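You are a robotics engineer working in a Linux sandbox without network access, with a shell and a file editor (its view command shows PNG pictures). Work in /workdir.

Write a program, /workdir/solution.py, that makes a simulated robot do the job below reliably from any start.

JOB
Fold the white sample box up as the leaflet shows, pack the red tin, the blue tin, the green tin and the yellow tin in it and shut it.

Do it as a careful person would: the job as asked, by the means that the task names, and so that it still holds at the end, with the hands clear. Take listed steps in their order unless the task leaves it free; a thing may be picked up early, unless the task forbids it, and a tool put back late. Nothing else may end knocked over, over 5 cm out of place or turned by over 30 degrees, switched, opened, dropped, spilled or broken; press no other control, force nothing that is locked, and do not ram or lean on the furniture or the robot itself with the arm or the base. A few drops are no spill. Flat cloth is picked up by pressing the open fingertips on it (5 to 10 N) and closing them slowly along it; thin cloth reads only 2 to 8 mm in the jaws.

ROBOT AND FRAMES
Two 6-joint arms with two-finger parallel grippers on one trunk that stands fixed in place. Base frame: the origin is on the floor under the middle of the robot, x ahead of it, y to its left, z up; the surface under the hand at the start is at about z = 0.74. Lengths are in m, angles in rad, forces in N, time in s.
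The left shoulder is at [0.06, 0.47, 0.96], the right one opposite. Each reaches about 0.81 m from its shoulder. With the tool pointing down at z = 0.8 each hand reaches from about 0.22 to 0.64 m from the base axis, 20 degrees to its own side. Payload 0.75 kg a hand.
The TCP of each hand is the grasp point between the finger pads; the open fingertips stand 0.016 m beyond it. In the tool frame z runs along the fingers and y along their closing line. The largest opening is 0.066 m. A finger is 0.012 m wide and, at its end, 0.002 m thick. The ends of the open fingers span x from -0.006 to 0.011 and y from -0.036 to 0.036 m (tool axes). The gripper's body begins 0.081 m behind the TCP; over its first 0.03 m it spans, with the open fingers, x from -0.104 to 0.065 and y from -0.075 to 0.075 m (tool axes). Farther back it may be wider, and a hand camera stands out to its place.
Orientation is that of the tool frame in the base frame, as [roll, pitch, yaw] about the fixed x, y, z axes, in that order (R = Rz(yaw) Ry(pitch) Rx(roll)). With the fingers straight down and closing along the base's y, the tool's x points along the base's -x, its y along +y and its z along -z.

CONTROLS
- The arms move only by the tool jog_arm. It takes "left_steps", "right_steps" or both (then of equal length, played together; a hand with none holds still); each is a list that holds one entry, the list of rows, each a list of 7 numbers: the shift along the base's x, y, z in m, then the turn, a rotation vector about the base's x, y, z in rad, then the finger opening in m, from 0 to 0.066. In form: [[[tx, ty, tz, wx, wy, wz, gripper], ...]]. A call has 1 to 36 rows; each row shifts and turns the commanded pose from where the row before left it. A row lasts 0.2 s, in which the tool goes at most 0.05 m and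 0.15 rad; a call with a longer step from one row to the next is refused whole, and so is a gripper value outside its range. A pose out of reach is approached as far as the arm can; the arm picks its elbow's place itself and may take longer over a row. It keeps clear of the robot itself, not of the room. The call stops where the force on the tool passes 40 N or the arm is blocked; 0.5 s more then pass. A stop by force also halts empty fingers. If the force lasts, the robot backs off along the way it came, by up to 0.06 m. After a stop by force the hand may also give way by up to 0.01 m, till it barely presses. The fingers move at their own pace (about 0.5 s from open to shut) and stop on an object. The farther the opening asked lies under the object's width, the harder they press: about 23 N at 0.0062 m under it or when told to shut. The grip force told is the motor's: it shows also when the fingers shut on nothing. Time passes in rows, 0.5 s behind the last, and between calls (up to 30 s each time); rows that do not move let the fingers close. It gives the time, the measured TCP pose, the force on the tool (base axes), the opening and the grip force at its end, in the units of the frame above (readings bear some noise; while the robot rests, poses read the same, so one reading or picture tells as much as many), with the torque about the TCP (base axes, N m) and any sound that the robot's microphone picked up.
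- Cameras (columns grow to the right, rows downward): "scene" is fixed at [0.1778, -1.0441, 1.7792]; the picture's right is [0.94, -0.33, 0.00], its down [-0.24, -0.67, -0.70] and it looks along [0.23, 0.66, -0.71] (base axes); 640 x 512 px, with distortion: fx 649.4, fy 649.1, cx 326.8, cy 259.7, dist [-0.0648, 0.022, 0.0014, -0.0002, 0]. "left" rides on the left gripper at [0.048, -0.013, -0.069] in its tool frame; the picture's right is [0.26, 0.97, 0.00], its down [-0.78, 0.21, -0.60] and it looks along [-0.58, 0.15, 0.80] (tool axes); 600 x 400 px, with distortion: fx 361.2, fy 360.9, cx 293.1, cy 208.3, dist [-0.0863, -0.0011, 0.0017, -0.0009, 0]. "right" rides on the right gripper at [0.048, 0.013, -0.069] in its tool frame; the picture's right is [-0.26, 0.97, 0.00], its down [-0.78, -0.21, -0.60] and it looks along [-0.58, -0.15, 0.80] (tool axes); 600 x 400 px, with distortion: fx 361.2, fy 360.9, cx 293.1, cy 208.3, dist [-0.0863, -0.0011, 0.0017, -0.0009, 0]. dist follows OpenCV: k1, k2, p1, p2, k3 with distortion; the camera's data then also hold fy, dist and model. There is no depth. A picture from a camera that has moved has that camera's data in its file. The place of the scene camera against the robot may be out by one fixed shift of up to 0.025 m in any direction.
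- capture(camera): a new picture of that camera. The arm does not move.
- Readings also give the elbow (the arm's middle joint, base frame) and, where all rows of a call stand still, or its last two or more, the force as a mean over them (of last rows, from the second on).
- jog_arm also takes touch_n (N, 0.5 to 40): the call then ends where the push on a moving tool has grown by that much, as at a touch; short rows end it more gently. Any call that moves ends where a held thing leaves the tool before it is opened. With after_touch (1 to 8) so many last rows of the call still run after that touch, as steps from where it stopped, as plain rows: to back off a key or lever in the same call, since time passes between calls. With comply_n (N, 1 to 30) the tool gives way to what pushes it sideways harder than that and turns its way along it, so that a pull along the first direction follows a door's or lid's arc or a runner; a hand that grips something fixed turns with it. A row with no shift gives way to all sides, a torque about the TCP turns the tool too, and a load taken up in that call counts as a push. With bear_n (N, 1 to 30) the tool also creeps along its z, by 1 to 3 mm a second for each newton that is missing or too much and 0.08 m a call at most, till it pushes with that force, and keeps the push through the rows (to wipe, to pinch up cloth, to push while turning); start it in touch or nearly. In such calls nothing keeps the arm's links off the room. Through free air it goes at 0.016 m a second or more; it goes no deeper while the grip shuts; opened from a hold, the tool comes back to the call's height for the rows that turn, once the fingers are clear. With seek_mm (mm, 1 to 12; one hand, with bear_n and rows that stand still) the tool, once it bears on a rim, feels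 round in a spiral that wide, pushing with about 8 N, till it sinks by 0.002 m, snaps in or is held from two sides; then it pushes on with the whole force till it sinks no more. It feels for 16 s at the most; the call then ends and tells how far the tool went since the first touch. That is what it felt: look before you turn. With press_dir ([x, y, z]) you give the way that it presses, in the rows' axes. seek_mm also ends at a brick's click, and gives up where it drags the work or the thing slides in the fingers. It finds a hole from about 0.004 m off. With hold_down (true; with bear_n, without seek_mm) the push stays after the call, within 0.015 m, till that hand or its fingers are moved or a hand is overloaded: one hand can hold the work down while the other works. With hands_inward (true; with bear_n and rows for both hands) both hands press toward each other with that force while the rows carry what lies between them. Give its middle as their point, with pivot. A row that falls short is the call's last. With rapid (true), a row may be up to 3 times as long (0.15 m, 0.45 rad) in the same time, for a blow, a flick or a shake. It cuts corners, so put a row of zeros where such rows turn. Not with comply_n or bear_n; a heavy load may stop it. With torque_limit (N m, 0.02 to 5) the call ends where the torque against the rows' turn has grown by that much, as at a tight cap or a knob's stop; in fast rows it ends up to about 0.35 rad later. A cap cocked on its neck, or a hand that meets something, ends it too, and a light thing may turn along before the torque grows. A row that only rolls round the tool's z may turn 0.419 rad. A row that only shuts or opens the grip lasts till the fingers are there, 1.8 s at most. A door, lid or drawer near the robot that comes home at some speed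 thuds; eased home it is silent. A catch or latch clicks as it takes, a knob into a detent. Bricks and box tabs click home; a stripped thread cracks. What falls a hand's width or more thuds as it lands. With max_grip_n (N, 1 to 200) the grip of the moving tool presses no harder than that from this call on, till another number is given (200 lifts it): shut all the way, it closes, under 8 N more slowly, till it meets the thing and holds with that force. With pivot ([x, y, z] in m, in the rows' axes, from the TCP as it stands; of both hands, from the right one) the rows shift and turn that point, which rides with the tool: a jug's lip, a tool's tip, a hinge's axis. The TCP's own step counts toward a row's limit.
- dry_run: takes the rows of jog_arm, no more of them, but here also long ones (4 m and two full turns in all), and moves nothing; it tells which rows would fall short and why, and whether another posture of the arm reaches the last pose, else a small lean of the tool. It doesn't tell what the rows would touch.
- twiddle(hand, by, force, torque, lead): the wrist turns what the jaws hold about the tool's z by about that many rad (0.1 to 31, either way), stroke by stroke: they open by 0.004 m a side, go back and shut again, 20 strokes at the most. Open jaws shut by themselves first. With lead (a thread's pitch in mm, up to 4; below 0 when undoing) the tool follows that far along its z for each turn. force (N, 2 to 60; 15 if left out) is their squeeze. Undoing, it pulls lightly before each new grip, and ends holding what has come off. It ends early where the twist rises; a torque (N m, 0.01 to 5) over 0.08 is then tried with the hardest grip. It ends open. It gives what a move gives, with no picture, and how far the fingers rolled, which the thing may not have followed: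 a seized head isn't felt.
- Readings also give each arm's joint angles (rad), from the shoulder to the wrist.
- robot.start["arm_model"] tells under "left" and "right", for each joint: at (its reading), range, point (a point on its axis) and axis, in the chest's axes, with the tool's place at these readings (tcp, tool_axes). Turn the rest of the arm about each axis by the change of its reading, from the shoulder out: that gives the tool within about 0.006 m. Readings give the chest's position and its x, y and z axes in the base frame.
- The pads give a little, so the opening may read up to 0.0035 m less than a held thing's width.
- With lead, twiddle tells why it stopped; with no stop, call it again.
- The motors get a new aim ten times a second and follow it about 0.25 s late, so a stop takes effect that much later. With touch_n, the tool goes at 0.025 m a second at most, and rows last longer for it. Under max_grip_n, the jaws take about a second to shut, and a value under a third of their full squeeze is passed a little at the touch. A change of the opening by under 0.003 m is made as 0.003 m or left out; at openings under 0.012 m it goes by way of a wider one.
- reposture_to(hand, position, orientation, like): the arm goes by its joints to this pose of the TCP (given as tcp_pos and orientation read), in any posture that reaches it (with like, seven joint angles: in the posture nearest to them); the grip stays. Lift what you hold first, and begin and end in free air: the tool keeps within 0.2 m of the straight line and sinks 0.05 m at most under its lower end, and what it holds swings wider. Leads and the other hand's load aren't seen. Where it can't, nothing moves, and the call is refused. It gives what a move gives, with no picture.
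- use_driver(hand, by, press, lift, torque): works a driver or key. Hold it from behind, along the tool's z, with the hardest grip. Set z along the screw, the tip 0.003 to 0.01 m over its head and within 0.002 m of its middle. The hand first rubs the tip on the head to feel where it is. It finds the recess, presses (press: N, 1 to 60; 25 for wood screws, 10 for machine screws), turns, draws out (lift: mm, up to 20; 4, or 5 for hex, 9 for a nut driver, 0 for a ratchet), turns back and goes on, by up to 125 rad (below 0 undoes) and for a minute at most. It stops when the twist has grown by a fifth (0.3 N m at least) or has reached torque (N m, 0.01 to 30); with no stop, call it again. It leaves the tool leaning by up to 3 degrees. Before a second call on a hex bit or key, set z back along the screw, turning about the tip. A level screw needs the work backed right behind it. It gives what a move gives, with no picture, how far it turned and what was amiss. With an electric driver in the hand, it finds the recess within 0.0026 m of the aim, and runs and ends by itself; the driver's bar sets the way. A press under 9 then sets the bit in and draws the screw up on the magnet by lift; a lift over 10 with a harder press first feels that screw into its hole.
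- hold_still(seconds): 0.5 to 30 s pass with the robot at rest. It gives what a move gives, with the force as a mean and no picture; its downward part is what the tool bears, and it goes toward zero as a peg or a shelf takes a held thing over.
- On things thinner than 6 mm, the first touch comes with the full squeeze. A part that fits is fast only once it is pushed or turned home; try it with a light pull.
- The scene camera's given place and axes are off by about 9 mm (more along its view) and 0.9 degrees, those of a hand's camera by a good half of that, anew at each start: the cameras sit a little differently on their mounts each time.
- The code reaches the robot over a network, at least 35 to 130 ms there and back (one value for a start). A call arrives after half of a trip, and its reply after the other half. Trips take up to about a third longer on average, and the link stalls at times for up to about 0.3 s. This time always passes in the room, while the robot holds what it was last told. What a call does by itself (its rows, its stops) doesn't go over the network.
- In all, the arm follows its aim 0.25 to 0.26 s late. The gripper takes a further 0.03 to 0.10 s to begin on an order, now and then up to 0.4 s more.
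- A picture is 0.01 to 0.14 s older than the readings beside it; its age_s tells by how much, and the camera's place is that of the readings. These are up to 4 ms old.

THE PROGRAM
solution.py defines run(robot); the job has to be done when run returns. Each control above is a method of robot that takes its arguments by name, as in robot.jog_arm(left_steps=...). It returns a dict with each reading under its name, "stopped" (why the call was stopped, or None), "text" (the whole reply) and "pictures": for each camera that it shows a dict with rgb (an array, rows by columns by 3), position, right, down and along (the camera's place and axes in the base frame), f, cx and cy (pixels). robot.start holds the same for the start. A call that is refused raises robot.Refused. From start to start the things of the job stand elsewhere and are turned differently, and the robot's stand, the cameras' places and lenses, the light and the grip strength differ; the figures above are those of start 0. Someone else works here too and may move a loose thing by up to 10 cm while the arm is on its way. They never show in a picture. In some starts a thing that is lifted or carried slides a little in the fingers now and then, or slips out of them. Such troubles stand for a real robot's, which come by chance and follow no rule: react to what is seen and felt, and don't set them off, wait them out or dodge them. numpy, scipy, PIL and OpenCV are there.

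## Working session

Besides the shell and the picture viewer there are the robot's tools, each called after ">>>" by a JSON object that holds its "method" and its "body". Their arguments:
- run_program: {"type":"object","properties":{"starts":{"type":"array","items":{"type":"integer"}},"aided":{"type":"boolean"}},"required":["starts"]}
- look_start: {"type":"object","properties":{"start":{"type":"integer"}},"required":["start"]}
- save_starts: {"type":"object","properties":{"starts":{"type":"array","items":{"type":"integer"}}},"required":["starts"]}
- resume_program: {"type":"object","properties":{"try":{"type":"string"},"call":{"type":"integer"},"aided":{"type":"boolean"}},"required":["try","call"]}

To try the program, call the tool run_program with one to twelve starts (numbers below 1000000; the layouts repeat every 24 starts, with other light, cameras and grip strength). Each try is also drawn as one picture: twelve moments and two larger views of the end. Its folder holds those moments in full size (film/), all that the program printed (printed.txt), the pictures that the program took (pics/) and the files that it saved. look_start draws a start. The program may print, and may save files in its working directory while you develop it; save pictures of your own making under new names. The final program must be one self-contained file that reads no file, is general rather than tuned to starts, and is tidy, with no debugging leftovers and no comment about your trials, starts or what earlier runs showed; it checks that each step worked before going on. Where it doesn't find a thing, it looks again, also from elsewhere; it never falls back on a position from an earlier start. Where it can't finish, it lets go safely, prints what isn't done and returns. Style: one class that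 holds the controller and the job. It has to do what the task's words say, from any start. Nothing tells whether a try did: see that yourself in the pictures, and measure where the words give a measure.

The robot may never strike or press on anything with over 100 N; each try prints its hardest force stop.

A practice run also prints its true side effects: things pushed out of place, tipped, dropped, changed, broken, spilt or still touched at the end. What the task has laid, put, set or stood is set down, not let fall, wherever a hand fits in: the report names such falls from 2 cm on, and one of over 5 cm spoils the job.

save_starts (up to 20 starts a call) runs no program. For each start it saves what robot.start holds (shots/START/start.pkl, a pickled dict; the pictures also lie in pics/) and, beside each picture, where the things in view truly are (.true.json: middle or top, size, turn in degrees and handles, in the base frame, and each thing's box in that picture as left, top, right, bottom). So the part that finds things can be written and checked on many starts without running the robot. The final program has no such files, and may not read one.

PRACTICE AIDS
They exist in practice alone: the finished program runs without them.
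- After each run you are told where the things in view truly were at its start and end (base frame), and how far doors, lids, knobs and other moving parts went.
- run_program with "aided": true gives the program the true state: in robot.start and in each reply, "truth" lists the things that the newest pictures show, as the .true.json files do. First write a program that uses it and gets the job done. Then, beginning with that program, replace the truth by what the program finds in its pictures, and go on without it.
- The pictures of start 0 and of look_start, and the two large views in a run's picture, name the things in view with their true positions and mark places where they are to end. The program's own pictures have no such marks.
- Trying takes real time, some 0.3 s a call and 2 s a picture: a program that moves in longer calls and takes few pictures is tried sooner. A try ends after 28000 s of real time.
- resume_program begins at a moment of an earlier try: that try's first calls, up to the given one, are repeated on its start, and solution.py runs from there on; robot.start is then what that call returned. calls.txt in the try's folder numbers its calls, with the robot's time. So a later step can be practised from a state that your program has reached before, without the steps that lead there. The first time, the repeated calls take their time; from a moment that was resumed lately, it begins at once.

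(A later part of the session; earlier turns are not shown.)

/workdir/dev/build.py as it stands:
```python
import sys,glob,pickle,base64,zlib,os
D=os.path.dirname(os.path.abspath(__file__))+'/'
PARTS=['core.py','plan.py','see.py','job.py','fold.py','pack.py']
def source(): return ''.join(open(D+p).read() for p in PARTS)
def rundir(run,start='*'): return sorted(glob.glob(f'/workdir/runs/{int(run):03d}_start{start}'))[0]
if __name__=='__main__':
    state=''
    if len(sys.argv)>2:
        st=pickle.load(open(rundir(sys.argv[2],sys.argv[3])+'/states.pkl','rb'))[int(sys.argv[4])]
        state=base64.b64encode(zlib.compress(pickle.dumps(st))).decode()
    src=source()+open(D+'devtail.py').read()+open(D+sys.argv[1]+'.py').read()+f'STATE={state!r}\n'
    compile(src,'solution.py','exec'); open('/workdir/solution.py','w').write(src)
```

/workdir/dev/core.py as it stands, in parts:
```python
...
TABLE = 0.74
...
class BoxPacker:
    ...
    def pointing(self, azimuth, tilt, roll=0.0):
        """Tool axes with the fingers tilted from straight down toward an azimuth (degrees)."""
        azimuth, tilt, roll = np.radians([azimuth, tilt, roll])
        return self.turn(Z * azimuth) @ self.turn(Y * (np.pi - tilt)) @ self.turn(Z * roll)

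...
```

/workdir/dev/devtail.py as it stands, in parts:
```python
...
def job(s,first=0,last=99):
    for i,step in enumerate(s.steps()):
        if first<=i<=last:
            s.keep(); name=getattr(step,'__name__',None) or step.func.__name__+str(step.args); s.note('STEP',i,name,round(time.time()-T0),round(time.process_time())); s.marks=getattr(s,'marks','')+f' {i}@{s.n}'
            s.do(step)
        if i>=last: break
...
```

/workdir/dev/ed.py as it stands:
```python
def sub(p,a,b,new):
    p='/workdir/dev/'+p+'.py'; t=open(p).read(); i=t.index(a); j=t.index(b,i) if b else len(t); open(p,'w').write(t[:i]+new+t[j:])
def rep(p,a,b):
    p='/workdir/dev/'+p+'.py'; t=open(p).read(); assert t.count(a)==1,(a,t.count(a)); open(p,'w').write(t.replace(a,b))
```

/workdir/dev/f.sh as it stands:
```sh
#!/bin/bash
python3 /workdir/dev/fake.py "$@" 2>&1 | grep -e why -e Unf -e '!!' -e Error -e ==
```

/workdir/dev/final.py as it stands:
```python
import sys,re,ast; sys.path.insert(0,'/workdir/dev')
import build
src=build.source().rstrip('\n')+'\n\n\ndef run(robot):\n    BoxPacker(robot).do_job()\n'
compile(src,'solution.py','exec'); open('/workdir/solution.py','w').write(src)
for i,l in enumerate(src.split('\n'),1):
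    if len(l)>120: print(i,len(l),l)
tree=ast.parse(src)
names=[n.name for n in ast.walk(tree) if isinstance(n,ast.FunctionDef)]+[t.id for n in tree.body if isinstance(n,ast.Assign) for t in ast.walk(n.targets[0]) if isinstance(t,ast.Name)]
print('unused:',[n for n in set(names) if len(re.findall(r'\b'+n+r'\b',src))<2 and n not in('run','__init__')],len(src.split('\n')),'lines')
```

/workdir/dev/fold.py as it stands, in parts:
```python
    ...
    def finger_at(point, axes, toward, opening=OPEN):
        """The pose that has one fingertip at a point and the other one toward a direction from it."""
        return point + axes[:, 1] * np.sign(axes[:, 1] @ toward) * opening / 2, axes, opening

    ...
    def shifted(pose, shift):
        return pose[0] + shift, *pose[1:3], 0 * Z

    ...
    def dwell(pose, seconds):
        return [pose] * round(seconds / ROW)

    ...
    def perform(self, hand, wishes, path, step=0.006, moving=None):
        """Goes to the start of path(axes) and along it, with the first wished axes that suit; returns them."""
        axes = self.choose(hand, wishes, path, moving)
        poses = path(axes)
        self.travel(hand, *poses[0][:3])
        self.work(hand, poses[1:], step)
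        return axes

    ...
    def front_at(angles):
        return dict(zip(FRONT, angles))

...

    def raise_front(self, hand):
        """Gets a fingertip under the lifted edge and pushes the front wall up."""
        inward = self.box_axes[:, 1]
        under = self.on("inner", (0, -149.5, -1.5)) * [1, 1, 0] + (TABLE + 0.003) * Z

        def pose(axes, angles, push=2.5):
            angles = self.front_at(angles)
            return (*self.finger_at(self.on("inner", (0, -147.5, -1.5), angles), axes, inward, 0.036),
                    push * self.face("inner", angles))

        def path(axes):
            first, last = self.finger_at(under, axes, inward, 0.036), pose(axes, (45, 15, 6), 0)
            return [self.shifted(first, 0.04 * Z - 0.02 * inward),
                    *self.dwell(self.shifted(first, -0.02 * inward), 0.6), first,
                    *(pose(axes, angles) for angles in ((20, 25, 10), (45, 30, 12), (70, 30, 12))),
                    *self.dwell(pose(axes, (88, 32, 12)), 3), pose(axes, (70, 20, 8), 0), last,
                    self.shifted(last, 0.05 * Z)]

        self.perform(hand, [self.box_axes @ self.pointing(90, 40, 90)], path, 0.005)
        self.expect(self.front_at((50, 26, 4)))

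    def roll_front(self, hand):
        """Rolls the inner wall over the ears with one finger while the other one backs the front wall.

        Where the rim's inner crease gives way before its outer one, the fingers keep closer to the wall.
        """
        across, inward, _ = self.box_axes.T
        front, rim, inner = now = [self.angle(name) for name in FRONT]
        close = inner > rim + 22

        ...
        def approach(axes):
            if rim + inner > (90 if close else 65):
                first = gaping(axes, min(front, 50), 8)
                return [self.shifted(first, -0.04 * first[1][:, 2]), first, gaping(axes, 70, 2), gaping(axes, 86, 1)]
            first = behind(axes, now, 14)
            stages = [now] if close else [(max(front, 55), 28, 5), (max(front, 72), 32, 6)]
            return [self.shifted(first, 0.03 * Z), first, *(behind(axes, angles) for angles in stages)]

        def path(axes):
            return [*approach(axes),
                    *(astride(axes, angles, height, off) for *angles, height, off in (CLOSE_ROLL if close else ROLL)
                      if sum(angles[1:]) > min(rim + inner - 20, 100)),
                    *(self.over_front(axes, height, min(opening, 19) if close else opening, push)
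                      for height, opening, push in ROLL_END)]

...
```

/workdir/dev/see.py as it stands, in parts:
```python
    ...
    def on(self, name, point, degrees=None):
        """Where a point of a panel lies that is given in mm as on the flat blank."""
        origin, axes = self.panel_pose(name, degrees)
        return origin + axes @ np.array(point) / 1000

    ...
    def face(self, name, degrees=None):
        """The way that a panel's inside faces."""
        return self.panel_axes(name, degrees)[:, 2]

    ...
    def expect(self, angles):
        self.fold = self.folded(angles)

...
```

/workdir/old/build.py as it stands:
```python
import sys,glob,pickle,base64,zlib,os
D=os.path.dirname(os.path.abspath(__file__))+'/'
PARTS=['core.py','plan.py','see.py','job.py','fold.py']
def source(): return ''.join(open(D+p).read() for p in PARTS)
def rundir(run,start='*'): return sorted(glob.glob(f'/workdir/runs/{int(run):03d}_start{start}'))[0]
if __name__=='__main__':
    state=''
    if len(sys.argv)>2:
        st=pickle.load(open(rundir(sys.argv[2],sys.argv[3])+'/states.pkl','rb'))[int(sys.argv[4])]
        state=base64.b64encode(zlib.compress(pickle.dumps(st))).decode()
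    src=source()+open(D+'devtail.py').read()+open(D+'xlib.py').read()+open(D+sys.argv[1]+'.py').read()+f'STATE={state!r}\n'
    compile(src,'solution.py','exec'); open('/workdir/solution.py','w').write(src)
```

```bash
cd /workdir && python3 dev/final.py; cat dev/qf.sh dev/q.sh; for d in runs/072_start*; do echo $d; grep -e '<raise_front' -e '<roll_front' -e '<pry_front' -e '<squeeze_front' $d/notes.txt | sed -E 's/box \[[^]]*\]//; s/(sL|sR|beL|beR|feL|feR|back|lid|wL|wR|flap)\??=-?[0-9]+ ?//g; s/l\[[^]]*\] e\[[^]]*\] g[0-9]+ F[0-9]+//' | cut -c1-130; done
```

```text
unused: [] 1921 lines
#!/bin/bash
/workdir/dev/q.sh $1 $2 $3 $4 'beL|beR|sL|sR' 220 | sed -E 's/l\[[^]]*\] e\[[^]]*\] g0 F[0-9]+ //; s/box \[[^]]*\] y-?[0-9]+//'
#!/bin/bash
# q.sh RUN START LO HI [names to drop]
grep -v -e '<travel' -e snap -e take_over -e ': fit' -e ': left' -e ': right' /workdir/runs/$(printf %03d $1)_start$2/notes.txt | awk -F: "\$1>=$3 && \$1<=$4" | sed -E "s/ (${5:-zz})\??=-?[0-9]+//g; s/ [a-zA-Z]+\??=-?[12]\b//g; s/ t0//" | cut -c1-${6:-150}
runs/072_start73
233:  r[2, -125, 25] e[-3, -18, -18] g66 F19  y2 t0 front=6 inner=10 rim=10 <pry_front
234:  r[3, -114, 36] e[-2, -7, -7] g66 F28  y2 t0 inner=18 rim=35 <pry_front
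235:  r[3, -132, 39] e[-1, -1, -3] g66 F18  y3 t0 inner=4 rim=14 <pry_front
241:  r[0, -78, 75] e[0, -25, 1] g36 F16  y2 t0 front=66 inner=11 rim=27 <raise_front
242:  r[0, -53, 75] e[0, 0, 1] g36 F13  y2 t0 front=89 inner=10 rim=25 <raise_front
243:  r[0, -109, 112] e[0, -1, -3] g36 F10  y2 t0 front=47 inner=6 rim=16 <raise_front
249:  r[0, -68, 29] e[0, 11, 22] g37 F14  y2 t0 front=90 inner=16 rim=86 <roll_front
250:  r[0, -69, 19] e[0, 9, 12] g26 F7  y2 t0 front=88 inner=45 rim=97 <roll_front
253:  r[3, -75, 11] e[3, 3, 4] g10 F10  y3 t0 front=90 inner=109 rim=69 <roll_front
254:  r[2, -76, 12] e[2, 3, 5] g8 F18  y3 t0 front=90 inner=109 rim=71 <squeeze_front
runs/072_start75
238:  r[3, -125, 27] e[-2, -18, -16] g66 F20  y0 t0 front=5 rim=12 inner=11 <pry_front
239:  r[3, -116, 35] e[-2, -10, -8] g66 F32  y0 t0 rim=33 inner=16 <pry_front
240:  r[5, -131, 42] e[0, 1, 0] g66 F18  y0 t0 rim=13 inner=2 <pry_front
246:  r[-1, -79, 73] e[-1, -26, -1] g36 F17  y0 t0 front=67 rim=26 inner=8 <raise_front
247:  r[0, -54, 72] e[0, -1, -2] g36 F16  y0 t0 front=91 rim=26 inner=8 <raise_front
248:  r[-1, -109, 112] e[-1, -1, -2] g36 F9  y0 t0 front=48 rim=15 inner=4 <raise_front
254:  r[-1, -70, 28] e[-1, 9, 21] g36 F19  y0 t0 front=91 rim=90 inner=14 <roll_front
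255:  r[0, -70, 19] e[0, 9, 12] g26 F3  y0 t0 front=90 rim=98 inner=44 <roll_front
258:  r[3, -75, 12] e[3, 4, 5] g13 F19  y0 t0 front=90 rim=70 inner=100 <roll_front
259:  r[3, -77, 12] e[3, 1, 5] g8 F10  y0 t0 front=90 rim=70 inner=110 <squeeze_front
runs/072_start76
234:  r[5, -124, 27] e[0, -18, -16] g66 F18  y1 t0 front=6 rim=12 inner=11 <pry_front
235:  r[5, -113, 38] e[0, -6, -5] g66 F26  y1 t0 rim=39 inner=15 <pry_front
236:  r[5, -132, 41] e[0, -1, -2] g66 F18  y1 t0 rim=17 inner=2 <pry_front
242:  r[1, -70, 75] e[1, -17, 1] g36 F16  y1 t0 front=72 rim=32 inner=8 <raise_front
243:  r[1, -53, 74] e[1, 0, 0] g36 F13  y1 t0 front=89 rim=29 inner=7 <raise_front
244:  r[0, -110, 111] e[0, -1, -3] g36 F8  y1 t0 front=47 rim=19 inner=4 <raise_front
250:  r[0, -68, 29] e[0, 10, 22] g37 F15  y1 t0 front=90 rim=88 inner=13 <roll_front
251:  r[0, -69, 17] e[0, 9, 10] g26 F3  y1 t0 front=88 rim=97 inner=48 <roll_front
254:  r[1, -73, 10] e[1, 6, 3] g18 F24  y1 t0 front=88 rim=82 inner=82 <roll_front
255:  r[1, -77, 10] e[1, 2, 3] g8 F11  y1 t0 front=90 rim=71 inner=109 <squeeze_front
runs/072_start78
279:  r[4, -125, 26] e[-1, -18, -16] g66 F20  y0 t0 front=6 rim=11 inner=10 <pry_front
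280:  r[4, -113, 38] e[0, -6, -5] g66 F29  y0 t0 rim=39 inner=16 <pry_front
281:  r[5, -132, 40] e[0, -1, -3] g66 F20  y0 t0 rim=17 inner=3 <pry_front
287:  r[0, -74, 76] e[0, -21, 2] g36 F17  y0 t0 front=67 rim=32 inner=9 <raise_front
288:  r[0, -53, 75] e[0, 1, 1] g36 F14  y0 t0 front=87 rim=31 inner=9 <raise_front
289:  r[-1, -110, 111] e[-1, -1, -3] g36 F10  y0 t0 front=46 rim=19 inner=4 <raise_front
295:  r[-1, -68, 29] e[-1, 10, 22] g37 F15  y0 t0 front=90 rim=89 inner=14 <roll_front
296:  r[0, -69, 18] e[0, 10, 11] g26 F8  y0 t0 front=88 rim=98 inner=46 <roll_front
299:  r[1, -77, 11] e[1, 2, 4] g10 F7  y0 t0 front=90 rim=75 inner=105 <roll_front
302:  r[1, -77, 11] e[1, 2, 4] g10 F7  y0 t0 front=90 rim=77 inner=104 <roll_front
303:  r[1, -77, 12] e[1, 2, 5] g8 F4  y0 t0 front=90 rim=76 inner=105 <squeeze_front
runs/072_start79
256:  r[4, -125, 26] e[-1, -18, -16] g66 F19  y2 t0 front=5 rim=12 inner=11 <pry_front
257:  r[4, -112, 38] e[0, -6, -4] g66 F32  y2 t0 rim=40 inner=15 <pry_front
258:  r[6, -131, 42] e[1, 1, 0] g66 F15  y2 t0 rim=17 inner=2 <pry_front
264:  r[0, -75, 75] e[0, -22, 2] g36 F16  y2 t0 front=67 rim=32 inner=9 <raise_front
265:  r[0, -53, 74] e[0, 0, 0] g36 F12  y2 t0 front=89 rim=30 inner=8 <raise_front
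266:  r[0, -109, 112] e[0, -1, -2] g36 F9  y2 t0 front=47 rim=19 inner=4 <raise_front
272:  r[-1, -68, 28] e[-1, 10, 21] g37 F17  y2 t0 front=91 rim=90 inner=13 <roll_front
273:  r[0, -69, 19] e[0, 9, 12] g26 F9  y2 t0 front=89 rim=98 inner=43 <roll_front
276:  r[0, -69, 18] e[0, 9, 11] g26 F18  y2 t0 front=89 rim=98 inner=46 <roll_front
279:  r[1, -75, 8] e[1, 4, 1] g16 F21  y1 t0 front=88 rim=77 inner=91 <roll_front
280:  r[1, -78, 9] e[1, 0, 2] g8 F12  y1 t0 front=90 rim=71 inner=109 <squeeze_front
runs/072_start80
243:  r[6, -124, 27] e[1, -17, -15] g66 F18  y2 t0 front=6 rim=12 inner=11 <pry_front
244:  r[5, -112, 39] e[1, -6, -4] g66 F25  y2 t0 rim=40 inner=16 <pry_front
245:  r[5, -132, 41] e[0, 0, -2] g66 F16  y2 t0 rim=17 inner=3 <pry_front
251:  r[1, -79, 74] e[1, -26, 0] g36 F14  y2 t0 front=63 rim=32 inner=9 <raise_front
252:  r[0, -53, 75] e[0, 1, 1] g36 F12  y2 t0 front=88 rim=30 inner=9 <raise_front
253:  r[1, -109, 112] e[1, 0, -2] g36 F8  y2 t0 front=46 rim=19 inner=4 <raise_front
259:  r[0, -68, 29] e[0, 10, 22] g37 F12  y2 t0 front=90 rim=90 inner=14 <roll_front
260:  r[1, -69, 19] e[1, 9, 12] g26 F3  y2 t0 front=88 rim=98 inner=43 <roll_front
263:  r[1, -77, 6] e[1, 2, -1] g11 F3  y2 t0 front=90 rim=78 inner=101 <roll_front
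266:  r[1, -77, 7] e[1, 1, 0] g10 F25  y2 t0 front=90 rim=81 inner=99 <roll_front
267:  r[1, -77, 7] e[1, 1, 0] g8 F14  y2 t0 front=90 rim=81 inner=100 <squeeze_front
runs/072_start81
244:  r[4, -125, 26] e[0, -18, -17] g66 F18  y-1 t0 front=5 rim=12 inner=11 <pry_front
245:  r[5, -113, 38] e[0, -6, -5] g66 F31  y-1 t0 rim=38 inner=16 <pry_front
246:  r[5, -132, 42] e[0, 0, -1] g66 F19  y-1 t0 rim=16 inner=3 <pry_front
252:  r[0, -75, 76] e[0, -22, 2] g36 F17  y-1 t0 front=67 rim=30 inner=10 <raise_front
253:  r[0, -54, 75] e[0, -1, 1] g36 F14  y-1 t0 front=87 rim=28 inner=9 <raise_front
254:  r[0, -110, 112] e[0, -1, -3] g36 F8  y-1 t0 front=46 rim=18 inner=5 <raise_front
260:  r[0, -69, 28] e[0, 9, 21] g37 F15  y-1 t0 front=89 rim=89 inner=14 <roll_front
261:  r[-1, -70, 19] e[-1, 9, 12] g26 F22  y-1 t0 front=88 rim=97 inner=46 <roll_front
264:  r[2, -73, 11] e[2, 6, 4] g17 F18  y-1 t0 front=88 rim=82 inner=83 <roll_front
265:  r[2, -76, 12] e[2, 2, 5] g8 F10  y-1 t0 front=90 rim=70 inner=110 <squeeze_front
runs/072_start91
249:  r[4, -125, 27] e[-1, -18, -16] g66 F22  y-1 t0 inner=11 rim=11 front=6 <pry_front
250:  r[4, -114, 38] e[0, -7, -5] g66 F33  y-1 t0 inner=17 rim=37 <pry_front
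251:  r[4, -132, 41] e[-1, 0, -2] g66 F20  y-1 t0 inner=3 rim=15 <pry_front
257:  r[-1, -79, 75] e[-1, -26, 1] g36 F18  y-1 t0 inner=10 rim=29 front=65 <raise_front
258:  r[0, -53, 74] e[0, 0, 0] g36 F15  y-1 t0 inner=9 rim=26 front=90 <raise_front
259:  r[0, -109, 112] e[0, -1, -3] g36 F9  y-1 t0 inner=5 rim=17 front=48 <raise_front
265:  r[0, -69, 27] e[0, 9, 20] g31 F17  y-1 t0 inner=14 rim=98 front=89 <roll_front
266:  r[0, -69, 19] e[0, 10, 12] g26 F2  y-1 t0 inner=43 rim=98 front=90 <roll_front
269:  r[2, -77, 11] e[2, 2, 4] g10 F7  y0 t0 inner=100 rim=80 front=90 <roll_front
272:  r[2, -77, 11] e[2, 2, 4] g10 F10  y0 t0 inner=100 rim=80 front=90 <roll_front
273:  r[2, -77, 11] e[2, 1, 4] g8 F9  y-1 t0 inner=100 rim=80 front=90 <squeeze_front
runs/072_start93
246:  r[3, -125, 27] e[-2, -18, -16] g66 F19  y2 t0 front=7 inner=10 rim=11 <pry_front
247:  r[1, -107, 37] e[-3, 0, -6] g66 F20  y2 t0 front=4 inner=17 rim=43 <pry_front
248:  r[4, -132, 41] e[0, 0, -2] g66 F19  y2 t0 inner=5 rim=20 <pry_front
254:  r[1, -75, 75] e[1, -21, 1] g36 F17  y2 t0 front=65 inner=11 rim=35 <raise_front
255:  r[0, -53, 75] e[0, 1, 1] g36 F15  y2 t0 front=86 inner=10 rim=33 <raise_front
256:  r[-1, -110, 112] e[-1, -1, -3] g36 F9  y2 t0 front=45 inner=5 rim=20 <raise_front
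262:  r[-1, -69, 27] e[-1, 10, 20] g37 F17  y2 t0 front=90 inner=15 rim=91 <roll_front
263:  r[0, -69, 19] e[0, 9, 12] g26 F9  y2 t0 front=88 inner=45 rim=98 <roll_front
266:  r[2, -76, 10] e[2, 3, 3] g12 F26  y2 t0 front=90 inner=106 rim=70 <roll_front
267:  r[2, -77, 10] e[2, 2, 3] g8 F8  y2 t0 front=90 inner=110 rim=70 <squeeze_front
runs/072_start94
268:  r[3, -125, 26] e[-1, -18, -17] g66 F18  y0 t0 inner=11 rim=12 front=5 <pry_front
269:  r[4, -114, 37] e[-1, -8, -6] g66 F32  y0 t0 inner=27 rim=28 <pry_front
270:  r[5, -132, 42] e[0, 0, -1] g66 F18  y0 t0 inner=10 rim=10 <pry_front
276:  r[0, -74, 76] e[0, -20, 2] g36 F15  y0 t0 inner=18 rim=21 front=71 <raise_front
277:  r[1, -53, 75] e[1, 0, 1] g36 F13  y0 t0 inner=17 rim=20 front=90 <raise_front
278:  r[1, -109, 111] e[1, -1, -3] g36 F10  y0 t0 inner=11 rim=12 front=48 <raise_front
284:  r[1, -68, 29] e[1, 10, 22] g37 F14  y0 t0 inner=26 rim=79 front=90 <roll_front
285:  r[2, -72, 12] e[2, 7, 5] g21 F23  y-1 t0 inner=62 rim=96 front=88 <roll_front
286:  r[1, -73, 13] e[1, 6, 6] g20 F10  y-1 t0 inner=64 rim=94 front=88 <squeeze_front
287:  r[0, -78, 6] e[0, 1, 1] g9 F15  y-1 t0 inner=107 rim=74 front=90 <squeeze_front
```

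```bash
cd /workdir && cat dev/ed.py && python3 - <<'E'
import sys; sys.path.insert(0,'dev')
from ed import *
sub('fold.py','    def raise_front(self, hand):','    def roll_front(self, hand):','''    def raise_front(self, hand):
        """Gets a fingertip under the lifted edge, pushes the front wall up and bends it over at its rim."""
        inward = self.box_axes[:, 1]
        under = self.on("inner", (0, -149.5, -1.5)) * [1, 1, 0] + (TABLE + 0.003) * Z

        def pose(axes, angles, push, y=-140):
            angles = self.front_at(angles)
            return (*self.finger_at(self.on("inner", (0, y, -1.5), angles), axes, inward, 0.036),
                    push * self.face("inner", angles))

        def path(axes):
            first, last = self.finger_at(under, axes, inward, 0.036), pose(axes, (44, 35, 5), 0)
            return [self.shifted(first, 0.04 * Z - 0.02 * inward),
                    *self.dwell(self.shifted(first, -0.02 * inward), 0.6), first,
                    pose(axes, (20, 25, 10), 2.5, -147.5), pose(axes, (45, 30, 12), 2.5, -143),
                    pose(axes, (70, 30, 12), 2.5), *self.dwell(pose(axes, (88, 32, 10), 3), 1.6),
                    pose(axes, (90, 55, 10), 6), *self.dwell(pose(axes, (90, 80, 10), 7), 3),
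                    pose(axes, (88, 55, 8), 0), pose(axes, (70, 42, 6), 0), last, self.shifted(last, 0.05 * Z - 0.02 * inward)]

        self.perform(hand, [self.box_axes @ self.pointing(90, 40, 90)], path, 0.005)
        self.expect(self.front_at((50, 45, 6)))

''')
rep('fold.py','if rim + inner > (90 if close else 65):','if rim + inner > 90:')
rep('fold.py','[(max(front, 55), 28, 5), (max(front, 72), 32, 6)]','[(max(front, wall), rim + 10, inner) for wall in (55, 72)]')
rep('fold.py','min(rim + inner - 20, 100)','min(rim + inner - 5, 100)')
rep('fold.py','''                    pose(axes, (88, 55, 8), 0), pose(axes, (70, 42, 6), 0), last, self.shifted(last, 0.05 * Z - 0.02 * inward)]''','''                    pose(axes, (88, 55, 8), 0), pose(axes, (70, 42, 6), 0), last,
                    self.shifted(last, 0.05 * Z - 0.02 * inward)]''')
E
grep -n -A28 'def raise_front' dev/fold.py | tail -12
cat > dev/xa.py <<'E'
def exp(s):
    global CHEAT,MAXSTOP; CHEAT=False; MAXSTOP=10
    job(s,0,11)
E
python3 dev/build.py xa && timeout 500 dev/f.sh 7 | head; cat dev/see.py | sed -n 1,260p
```

```text
def sub(p,a,b,new):
    p='/workdir/dev/'+p+'.py'; t=open(p).read(); i=t.index(a); j=t.index(b,i) if b else len(t); open(p,'w').write(t[:i]+new+t[j:])
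def rep(p,a,b):
    p='/workdir/dev/'+p+'.py'; t=open(p).read(); assert t.count(a)==1,(a,t.count(a)); open(p,'w').write(t.replace(a,b))
357-
358-        self.perform(hand, [self.box_axes @ self.pointing(90, 40, 90)], path, 0.005)
359-        self.expect(self.front_at((50, 26, 4)))
360-
361-    def roll_front(self, hand):
362-        """Rolls the inner wall over the ears with one finger while the other one backs the front wall.
363-
364-        Where the rim's inner crease gives way before its outer one, the fingers keep closer to the wall.
365-        """
366-        across, inward, _ = self.box_axes.T
367-        front, rim, inner = now = [self.angle(name) for name in FRONT]
368-        close = inner > rim + 22
==  0@0 1@31 2@33 3@92 4@110 5@121 6@145 7@162 8@181 9@191 10@210 11@220 415 1158
    raise Unfinished(what)
Unfinished: the front wall is not locked
    raise Unfinished(what)
Unfinished: the front wall is not locked

    # ------------------------------------------------------------------ the box's shape

    def build_blank(self):
        """Lists the panels, and sample points along their edges."""
        def mirrored(outline):
            return [(-x, y) for x, y in outline[::-1]]

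        self.names, self.parents, self.creases, self.outlines = [], [], [], []
        for name, parent, (x, y), (ax, ay), outline in BLANK:
            if name.endswith("*"):
                kinds = ((" right", x, ay, outline), (" left", -x, -ay, mirrored(outline)))
            else:
                kinds = (("", x, ay, outline + mirrored(outline)),)
            for suffix, crease_x, axis_y, corners in kinds:
                self.parents.append(self.names.index(parent.replace("*", suffix)) if parent else None)
                self.names.append(name.replace("*", suffix))
                self.creases.append((np.array([crease_x, y, 0]) / 1000, np.array([ax, axis_y, 0.0]) if parent else Z))
                self.outlines.append(np.array(corners, np.float32) / 1000)
        self.carries = np.eye(len(self.names), dtype=bool)
        for panel in range(len(self.names) - 1, 0, -1):
            self.carries[self.parents[panel]] |= self.carries[panel]
        inner = self.names.index("inner")
        solid = list(enumerate(self.outlines)) + [(inner, np.float32(tab) / 1000) for tab in (TAB, mirrored(TAB))]
        holes = [(0, np.float32(slot) / 1000) for slot in (SLOT, mirrored(SLOT))]
        samples = []
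        for number, (panel, corners) in enumerate(solid + holes):
            for a, b in zip(corners, np.roll(corners, -1, 0)):
                count = max(int(np.linalg.norm(b - a) / 0.004), 1)
                out = self.unit([b[1] - a[1], a[0] - b[0]])
                for share in (np.arange(count) + 0.5) / count:
                    point = a + share * (b - a)
                    beside = [other for other, shape in solid if number < len(solid)
                              and cv2.pointPolygonTest(shape, tuple(point + 0.0005 * out), False) > 0]
                    if not beside:
                        samples += [[*point, face * CARD / 2, *out, 0, panel, panel] for face in (1, -1)]
                    elif panel not in beside:
                        samples.append([*point, -CARD / 2, *out, 0, panel, beside[0]])
        samples = np.array(samples)
        self.edge_point, self.edge_out = samples[:, :3], samples[:, 3:6]
        self.edge_panel, self.edge_beside = samples[:, 6:].T.astype(int)
        grid = np.stack(np.meshgrid(np.arange(-0.12, 0.13, 0.015), np.arange(-0.155, 0.3, 0.015), 0), -1).reshape(-1, 3)
        owner, inside = np.nonzero([self.outside(panel, grid) < 0 for panel in range(len(self.names))])
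        outer = self.edge_point[:, 2] < 0
        self.card_point = np.r_[self.edge_point[outer] * [1, 1, 0], grid[inside]]
        self.card_panel = np.r_[self.edge_panel[outer], owner]

    def panels(self, fold=None):
        """Origin and axes that take each panel from the flat blank to its place, for one set of angles or many.

        The floor's angle turns the whole box.
        """
        fold = self.fold if fold is None else fold
        turns = Rotation.from_rotvec((fold[..., None] * np.array(self.creases)[:, 1]).reshape(-1, 3))
        turns = turns.as_matrix().reshape(*fold.shape, 3, 3)
        origins, axes = [self.box_place + 0 * fold[..., :1]], [self.box_axes @ turns[..., 0, :, :]]
        for panel, parent in list(enumerate(self.parents))[1:]:
            axes.append(axes[parent] @ turns[..., panel, :, :])
            origins.append(origins[parent] + (axes[parent] - axes[panel]) @ self.creases[panel][0])
        return np.stack(origins, -2), np.stack(axes, -3)

    def outside(self, panel, points):
        """How far points in a panel's plane lie outside its outline; negative within."""
        corners = self.outlines[panel]
        along = np.roll(corners, -1, 0) - corners
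        normals = self.unit(np.c_[along[:, 1], -along[:, 0]])
        return (points[..., :2] @ normals.T - (corners * normals).sum(1)).max(-1)

    def at(self, x, y, z):
        """A point given in mm from the middle of the box's floor, z from the table."""
        return self.box_place + self.box_axes @ (np.array([x, y, z]) / 1000 - Z * CARD / 2)

    def in_box(self, point):
        """A point of the room in mm from the middle of the box's floor."""
        return (point - self.box_place) @ self.box_axes * 1000

    def folded(self, angles):
        """The creases' angles with those of some panels, given by name in degrees, replaced."""
        fold = self.fold.copy()
        for name, degrees in angles.items():
            fold[self.names.index(name)] = np.radians(degrees)
        return fold

    def panel_pose(self, name, degrees):
        """Origin and axes of a panel with its own crease, or with those named, folded by so many degrees."""
        angles = degrees if isinstance(degrees, dict) else {} if degrees is None else {name: degrees}
        return [part[self.names.index(name)] for part in self.panels(self.folded(angles))]

    def on(self, name, point, degrees=None):
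        """Where a point of a panel lies that is given in mm as on the flat blank."""
        origin, axes = self.panel_pose(name, degrees)
        return origin + axes @ np.array(point) / 1000

    def panel_axes(self, name, degrees=None):
        return self.panel_pose(name, degrees)[1]

    def face(self, name, degrees=None):
        """The way that a panel's inside faces."""
        return self.panel_axes(name, degrees)[:, 2]

    def angle(self, name):
        return np.degrees(self.fold[self.names.index(name)])

    def expect(self, angles):
        self.fold = self.folded(angles)

    def box_yaw(self):
        return np.arctan2(self.box_axes[1, 0], self.box_axes[0, 0])

    # ------------------------------------------------------------------ pictures

    @staticmethod
    def project(view, points):
        """Pixels of points in the room."""
        place, axes = view["pose"]
        local = (points - place) @ axes
        x, y = (local[..., k] / np.maximum(local[..., 2], 1e-4) for k in (0, 1))
        k1, k2, p1, p2, _ = view["dist"]
        x, y = np.clip(x, -1.3, 1.3), np.clip(y, -1.0, 1.0)
        r2 = x * x + y * y
        gain = 1 + k1 * r2 + k2 * r2 * r2
        return np.stack([(x * gain + 2 * p1 * x * y + p2 * (r2 + 2 * x * x)) * view["f"] + view["cx"],
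                         (y * gain + 2 * p2 * x * y + p1 * (r2 + 2 * y * y)) * view["fy"] + view["cy"]], -1)

    @staticmethod
    def pick(image, pixels, beyond=0):
        """Values of an image at an array of pixels (rows of lists of them)."""
        pixels = pixels.astype(np.float32)
        return cv2.remap(image, pixels[..., 0], pixels[..., 1], cv2.INTER_LINEAR, borderValue=beyond)

    def snap(self, hand):
        return self.make_view(hand, self.call("capture", camera=hand)["pictures"][hand])

    def make_view(self, hand, picture):
        """A hand camera's picture with its true pose, how white and how like card it is, and what the hands hide."""
        view = dict(picture, hand=hand, q=self.joints(hand), pose=self.camera(hand),
                    opening=self.reading[hand + "_grip_width"])
        rgb = picture["rgb"].astype(np.float32)
        white = cv2.GaussianBlur(rgb.min(2), (0, 0), 0.7)
        white /= np.percentile(white, 97)
        rgb = cv2.GaussianBlur(rgb, (0, 0), 0.7)
        bright = rgb[white > 0.6]
        rgb /= np.median(bright[np.argsort(bright[:, 0] / bright[:, 2])[:len(bright) // 5]], axis=0)
        rgb /= np.percentile(rgb.min(2), 97)
        pale = np.minimum(rgb[..., 2] / (rgb[..., 0] + 0.01), 1.1)
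        dark = cv2.morphologyEx(np.uint8(rgb.max(2) < 0.5) & self.hands_mask(view), cv2.MORPH_OPEN, np.ones((7, 7)))
        return dict(view, colour=rgb, white=white, pale=pale, card=np.sqrt(rgb.min(2)) * pale ** 2,
                    hidden=cv2.dilate(dark, np.ones((11, 11))))

    def hands_mask(self, view):
        """Roughly where the hands and the other forearm show in a view."""
        other = OTHER[view["hand"]]
        place, axes = self.tip(view["hand"], view["q"])
        own = self.hand_points((place, axes * [1.4, 1, 1]), view["opening"] - 0.008)[0]
        fingers, body = self.hand_points(self.tip(other), self.grip[other])
        forearm = (np.linspace(*self.links(other, self.joints(other))[:2], 7)[:, None]
                   + 0.06 * np.array([X, Y, Z, -X, -Y, -Z]))
        mask = np.zeros(view["rgb"].shape[:2], np.uint8)
        for part in (own[::2], own[1::2], fingers[::2], fingers[1::2], body[::3], body[1::3], body[2::3], *forearm):
            part = part[(part - view["pose"][0]) @ view["pose"][1][:, 2] > 0.005]
            if len(part):
                cv2.fillConvexPoly(mask, cv2.convexHull(np.int32(self.project(view, part))), 1)
        return cv2.dilate(mask, np.ones((25, 25)))

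    def edges(self, view, chosen=slice(None), fold=None, shift=0 * Z):
        """Chosen points on the box's edges in a view; fold and shift may hold many sets of angles and shifts.

        Returns their places and pixels, the ways in which the card ends, if they show, and if its cut face does.
        """
        fold = self.fold if fold is None else fold
        origins, axes = self.panels(fold)
        origins, eye = origins + shift[..., None, :], view["pose"][0]
        panel, beside, flat = self.edge_panel[chosen], self.edge_beside[chosen], self.edge_point[chosen]
        own = axes[..., panel, :, :]
        points = origins[..., panel, :] + np.einsum("...ij,...j->...i", own, flat)
        out, normal = np.einsum("...ij,...j->...i", own, self.edge_out[chosen]), own[..., 2] * np.sign(flat[:, 2:])
        cut, face = ((self.unit(eye - points) * way).sum(-1) for way in (out, normal))
        bent = np.abs(fold[..., np.maximum(panel, beside)]) * (panel != beside)
        points = points + out * np.minimum(bent, 1.6)[..., None] * CARD / 8  # a crease bulges
        outline = (bent > 0.7) & (((eye - origins) * axes[..., 2]).sum(-1) > 0)[..., beside]
        lit = (bent > 1.1) & (normal[..., 2] > 0.8)  # a face turned up is brighter than the wall under it
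        shows = np.where(panel == beside, (face > 0.2) | (cut > 0.5), (face > 0.1) & (outline | lit))
        faint = np.where(panel == beside, cut < 0.3, outline)  # such an edge does not show against other card
        for other in range(len(self.names)):
            origin, frame = origins[..., other, None, :], axes[..., other, :, :]
            near, far = np.broadcast_arrays((eye - origin) @ frame, (points - origin) @ frame)
            depth = near[..., 2] / (near[..., 2] - far[..., 2] + 1e-12)
            met = shows & (depth > 0) & (depth < 1 + faint) & (panel != other) & (beside != other)
            shows[met] = self.outside(other, near[met] + (far[met] - near[met]) * depth[met, None]) > 0.001
        pixels = self.project(view, points)
        across = self.unit(self.project(view, points + 1e-4 * np.cross(normal, out)) - pixels)[..., ::-1] * [1, -1]
        off = self.project(view, points + 1e-4 * np.where(cut[..., None] > 0.3, -normal, out)) - pixels
        shows &= np.all((pixels > 4) & (pixels < np.array(view["hidden"].shape[::-1]) - 5), axis=-1)
        shows[shows] = view["hidden"][tuple(np.int32(pixels[shows] + 0.5).T[::-1])] == 0
        return points, pixels, across * np.sign((off * across).sum(-1, keepdims=True)), shows, cut > 0.7

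    def match_edges(self, view, image, reach, chosen=slice(None)):
        """Pairs the edge points that show with the nearest ends of card in one of a view's images.

        Returns their places, panels, the pixels found, the ways across the edges, and whether each was found.
        """
        points, pixels, across, shows, _ = self.edges(view, chosen)
        offsets = np.arange(-reach - 2, reach + 2.01, 0.5)
        spots = pixels[:, None] + offsets[:, None] * across[:, None]
        profile = np.mean([self.pick(view[image], spots + aside * across[:, None, ::-1] * [1, -1])
                           for aside in (-2, 0, 2)], axis=0)[shows]
        clear = (self.pick(view["hidden"], spots, 1) == 0)[shows]
        offsets, drop = offsets[2:-2], (profile[:, :-4] - profile[:, 4:]) * clear[:, 4:]
        peak = (drop >= np.roll(drop, 1, 1)) & (drop > np.roll(drop, -1, 1)) & (np.abs(offsets) <= reach)
        merit = (peak & (drop > 0.04)) * np.minimum(drop, 0.15) * np.exp(-0.5 * (offsets / reach) ** 2)
        best = merit.argmax(1)
        before, here, after = (drop[np.arange(len(best)), best + k] for k in (-1, 0, 1))
        offset = offsets[best] + np.clip(0.25 * (before - after) / (before - 2 * here + after - 1e-9), -1, 1)
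        return (points[shows], self.edge_panel[chosen][shows], pixels[shows] + offset[:, None] * across[shows],
                across[shows], merit.max(1) > 0)

    def edge_misses(self, view, points, panel, found, across):
        """By how many pixels edge points miss, and how that changes with the camera, the box and its creases."""
        origins, axes = self.panels()
        pixels = self.project(view, points)
        slope = np.stack([((self.project(view, points + 1e-5 * way) - pixels) * across).sum(1) / 1e-5
                          for way in (X, Y, Z)], 1)
        box = [slope, np.cross(points - self.box_place, slope)]
        for k, (point, axis) in list(enumerate(self.creases))[1:]:
            lever = points - origins[k] - axes[k] @ point
            box.append(np.cross(lever, slope) @ (axes[k] @ axis) * self.carries[k, panel])
        return (((pixels - found) * across).sum(1), -np.c_[slope, np.cross(points - view["pose"][0], slope)],
                np.column_stack(box))

    def fit_box(self, views, image, reaches, shift, lift, bend=0, slack=0, chosen=slice(None)):
        """Fits the box's pose and creases, and the cameras' poses, to some views.

        shift, lift and bend say how far the box may have slid, risen and folded (m, m, rad per crease), slack how
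        far a camera may lie off (m). Returns for each panel how many of its edge points show, and how many agree.
        """
        size = 5 + len(self.names)
        spread = np.r_[shift, shift, lift, lift * 8, lift * 8, shift * 8, np.broadcast_to(bend, self.fold.shape)[1:],
                       np.tile(np.repeat([slack, 5 * slack], 3), len(views))] + 1e-7
        total = np.zeros(len(spread))
        for view, astray in zip(views, total[size:].reshape(-1, 2, 3)):
            place, axes = self.camera(view["hand"], view["q"])
            astray[:] = view["pose"][0] - place, self.turn_vector(view["pose"][1] @ axes.T)
        for reach in reaches:
            parts = []
            for number, view in enumerate(views):
                *match, good = self.match_edges(view, image, reach, chosen)
                miss, camera, box = self.edge_misses(view, *match)
                parts.append((match[1], good, miss, np.c_[box, np.kron(np.eye(len(views))[number], camera)]))
            panel, good, miss, jacobian = map(np.concatenate, zip(*parts))
            step = np.zeros(len(spread))
            for scale in np.maximum(reach / np.array([2.0, 3.0, 4.0, 5.0]), 0.8):
                weight = good * 0.2 / scale ** 2 / (1 + ((miss + jacobian @ step) / scale) ** 2) ** 2
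                step = -np.linalg.solve(jacobian.T @ (weight[:, None] * jacobian) + np.diag(spread ** -2.0),
                                        jacobian.T @ (weight * miss) + total / spread ** 2)
            total += step
            self.box_place, self.box_axes = self.box_place + step[:3], self.turn(step[3:6]) @ self.box_axes
            self.fold = self.fold + np.r_[0, step[6:size]]
            for view, (move, twist) in zip(views, step[size:].reshape(-1, 2, 3)):
                view["pose"] = (view["pose"][0] + move, self.turn(twist) @ view["pose"][1])
        agrees = good & (np.abs(miss + jacobian @ step) < 1.2)Traceback (most recent call last):
  File "<stdin>", line 3, in <module>
  File "/workdir/dev/ed.py", line 2, in sub
    p='/workdir/dev/'+p+'.py'; t=open(p).read(); i=t.index(a); j=t.index(b,i) if b else len(t); open(p,'w').write(t[:i]+new+t[j:])
                                 ~~~~^^^
FileNotFoundError: [Errno 2] No such file or directory: '/workdir/dev/fold.py.py'
```

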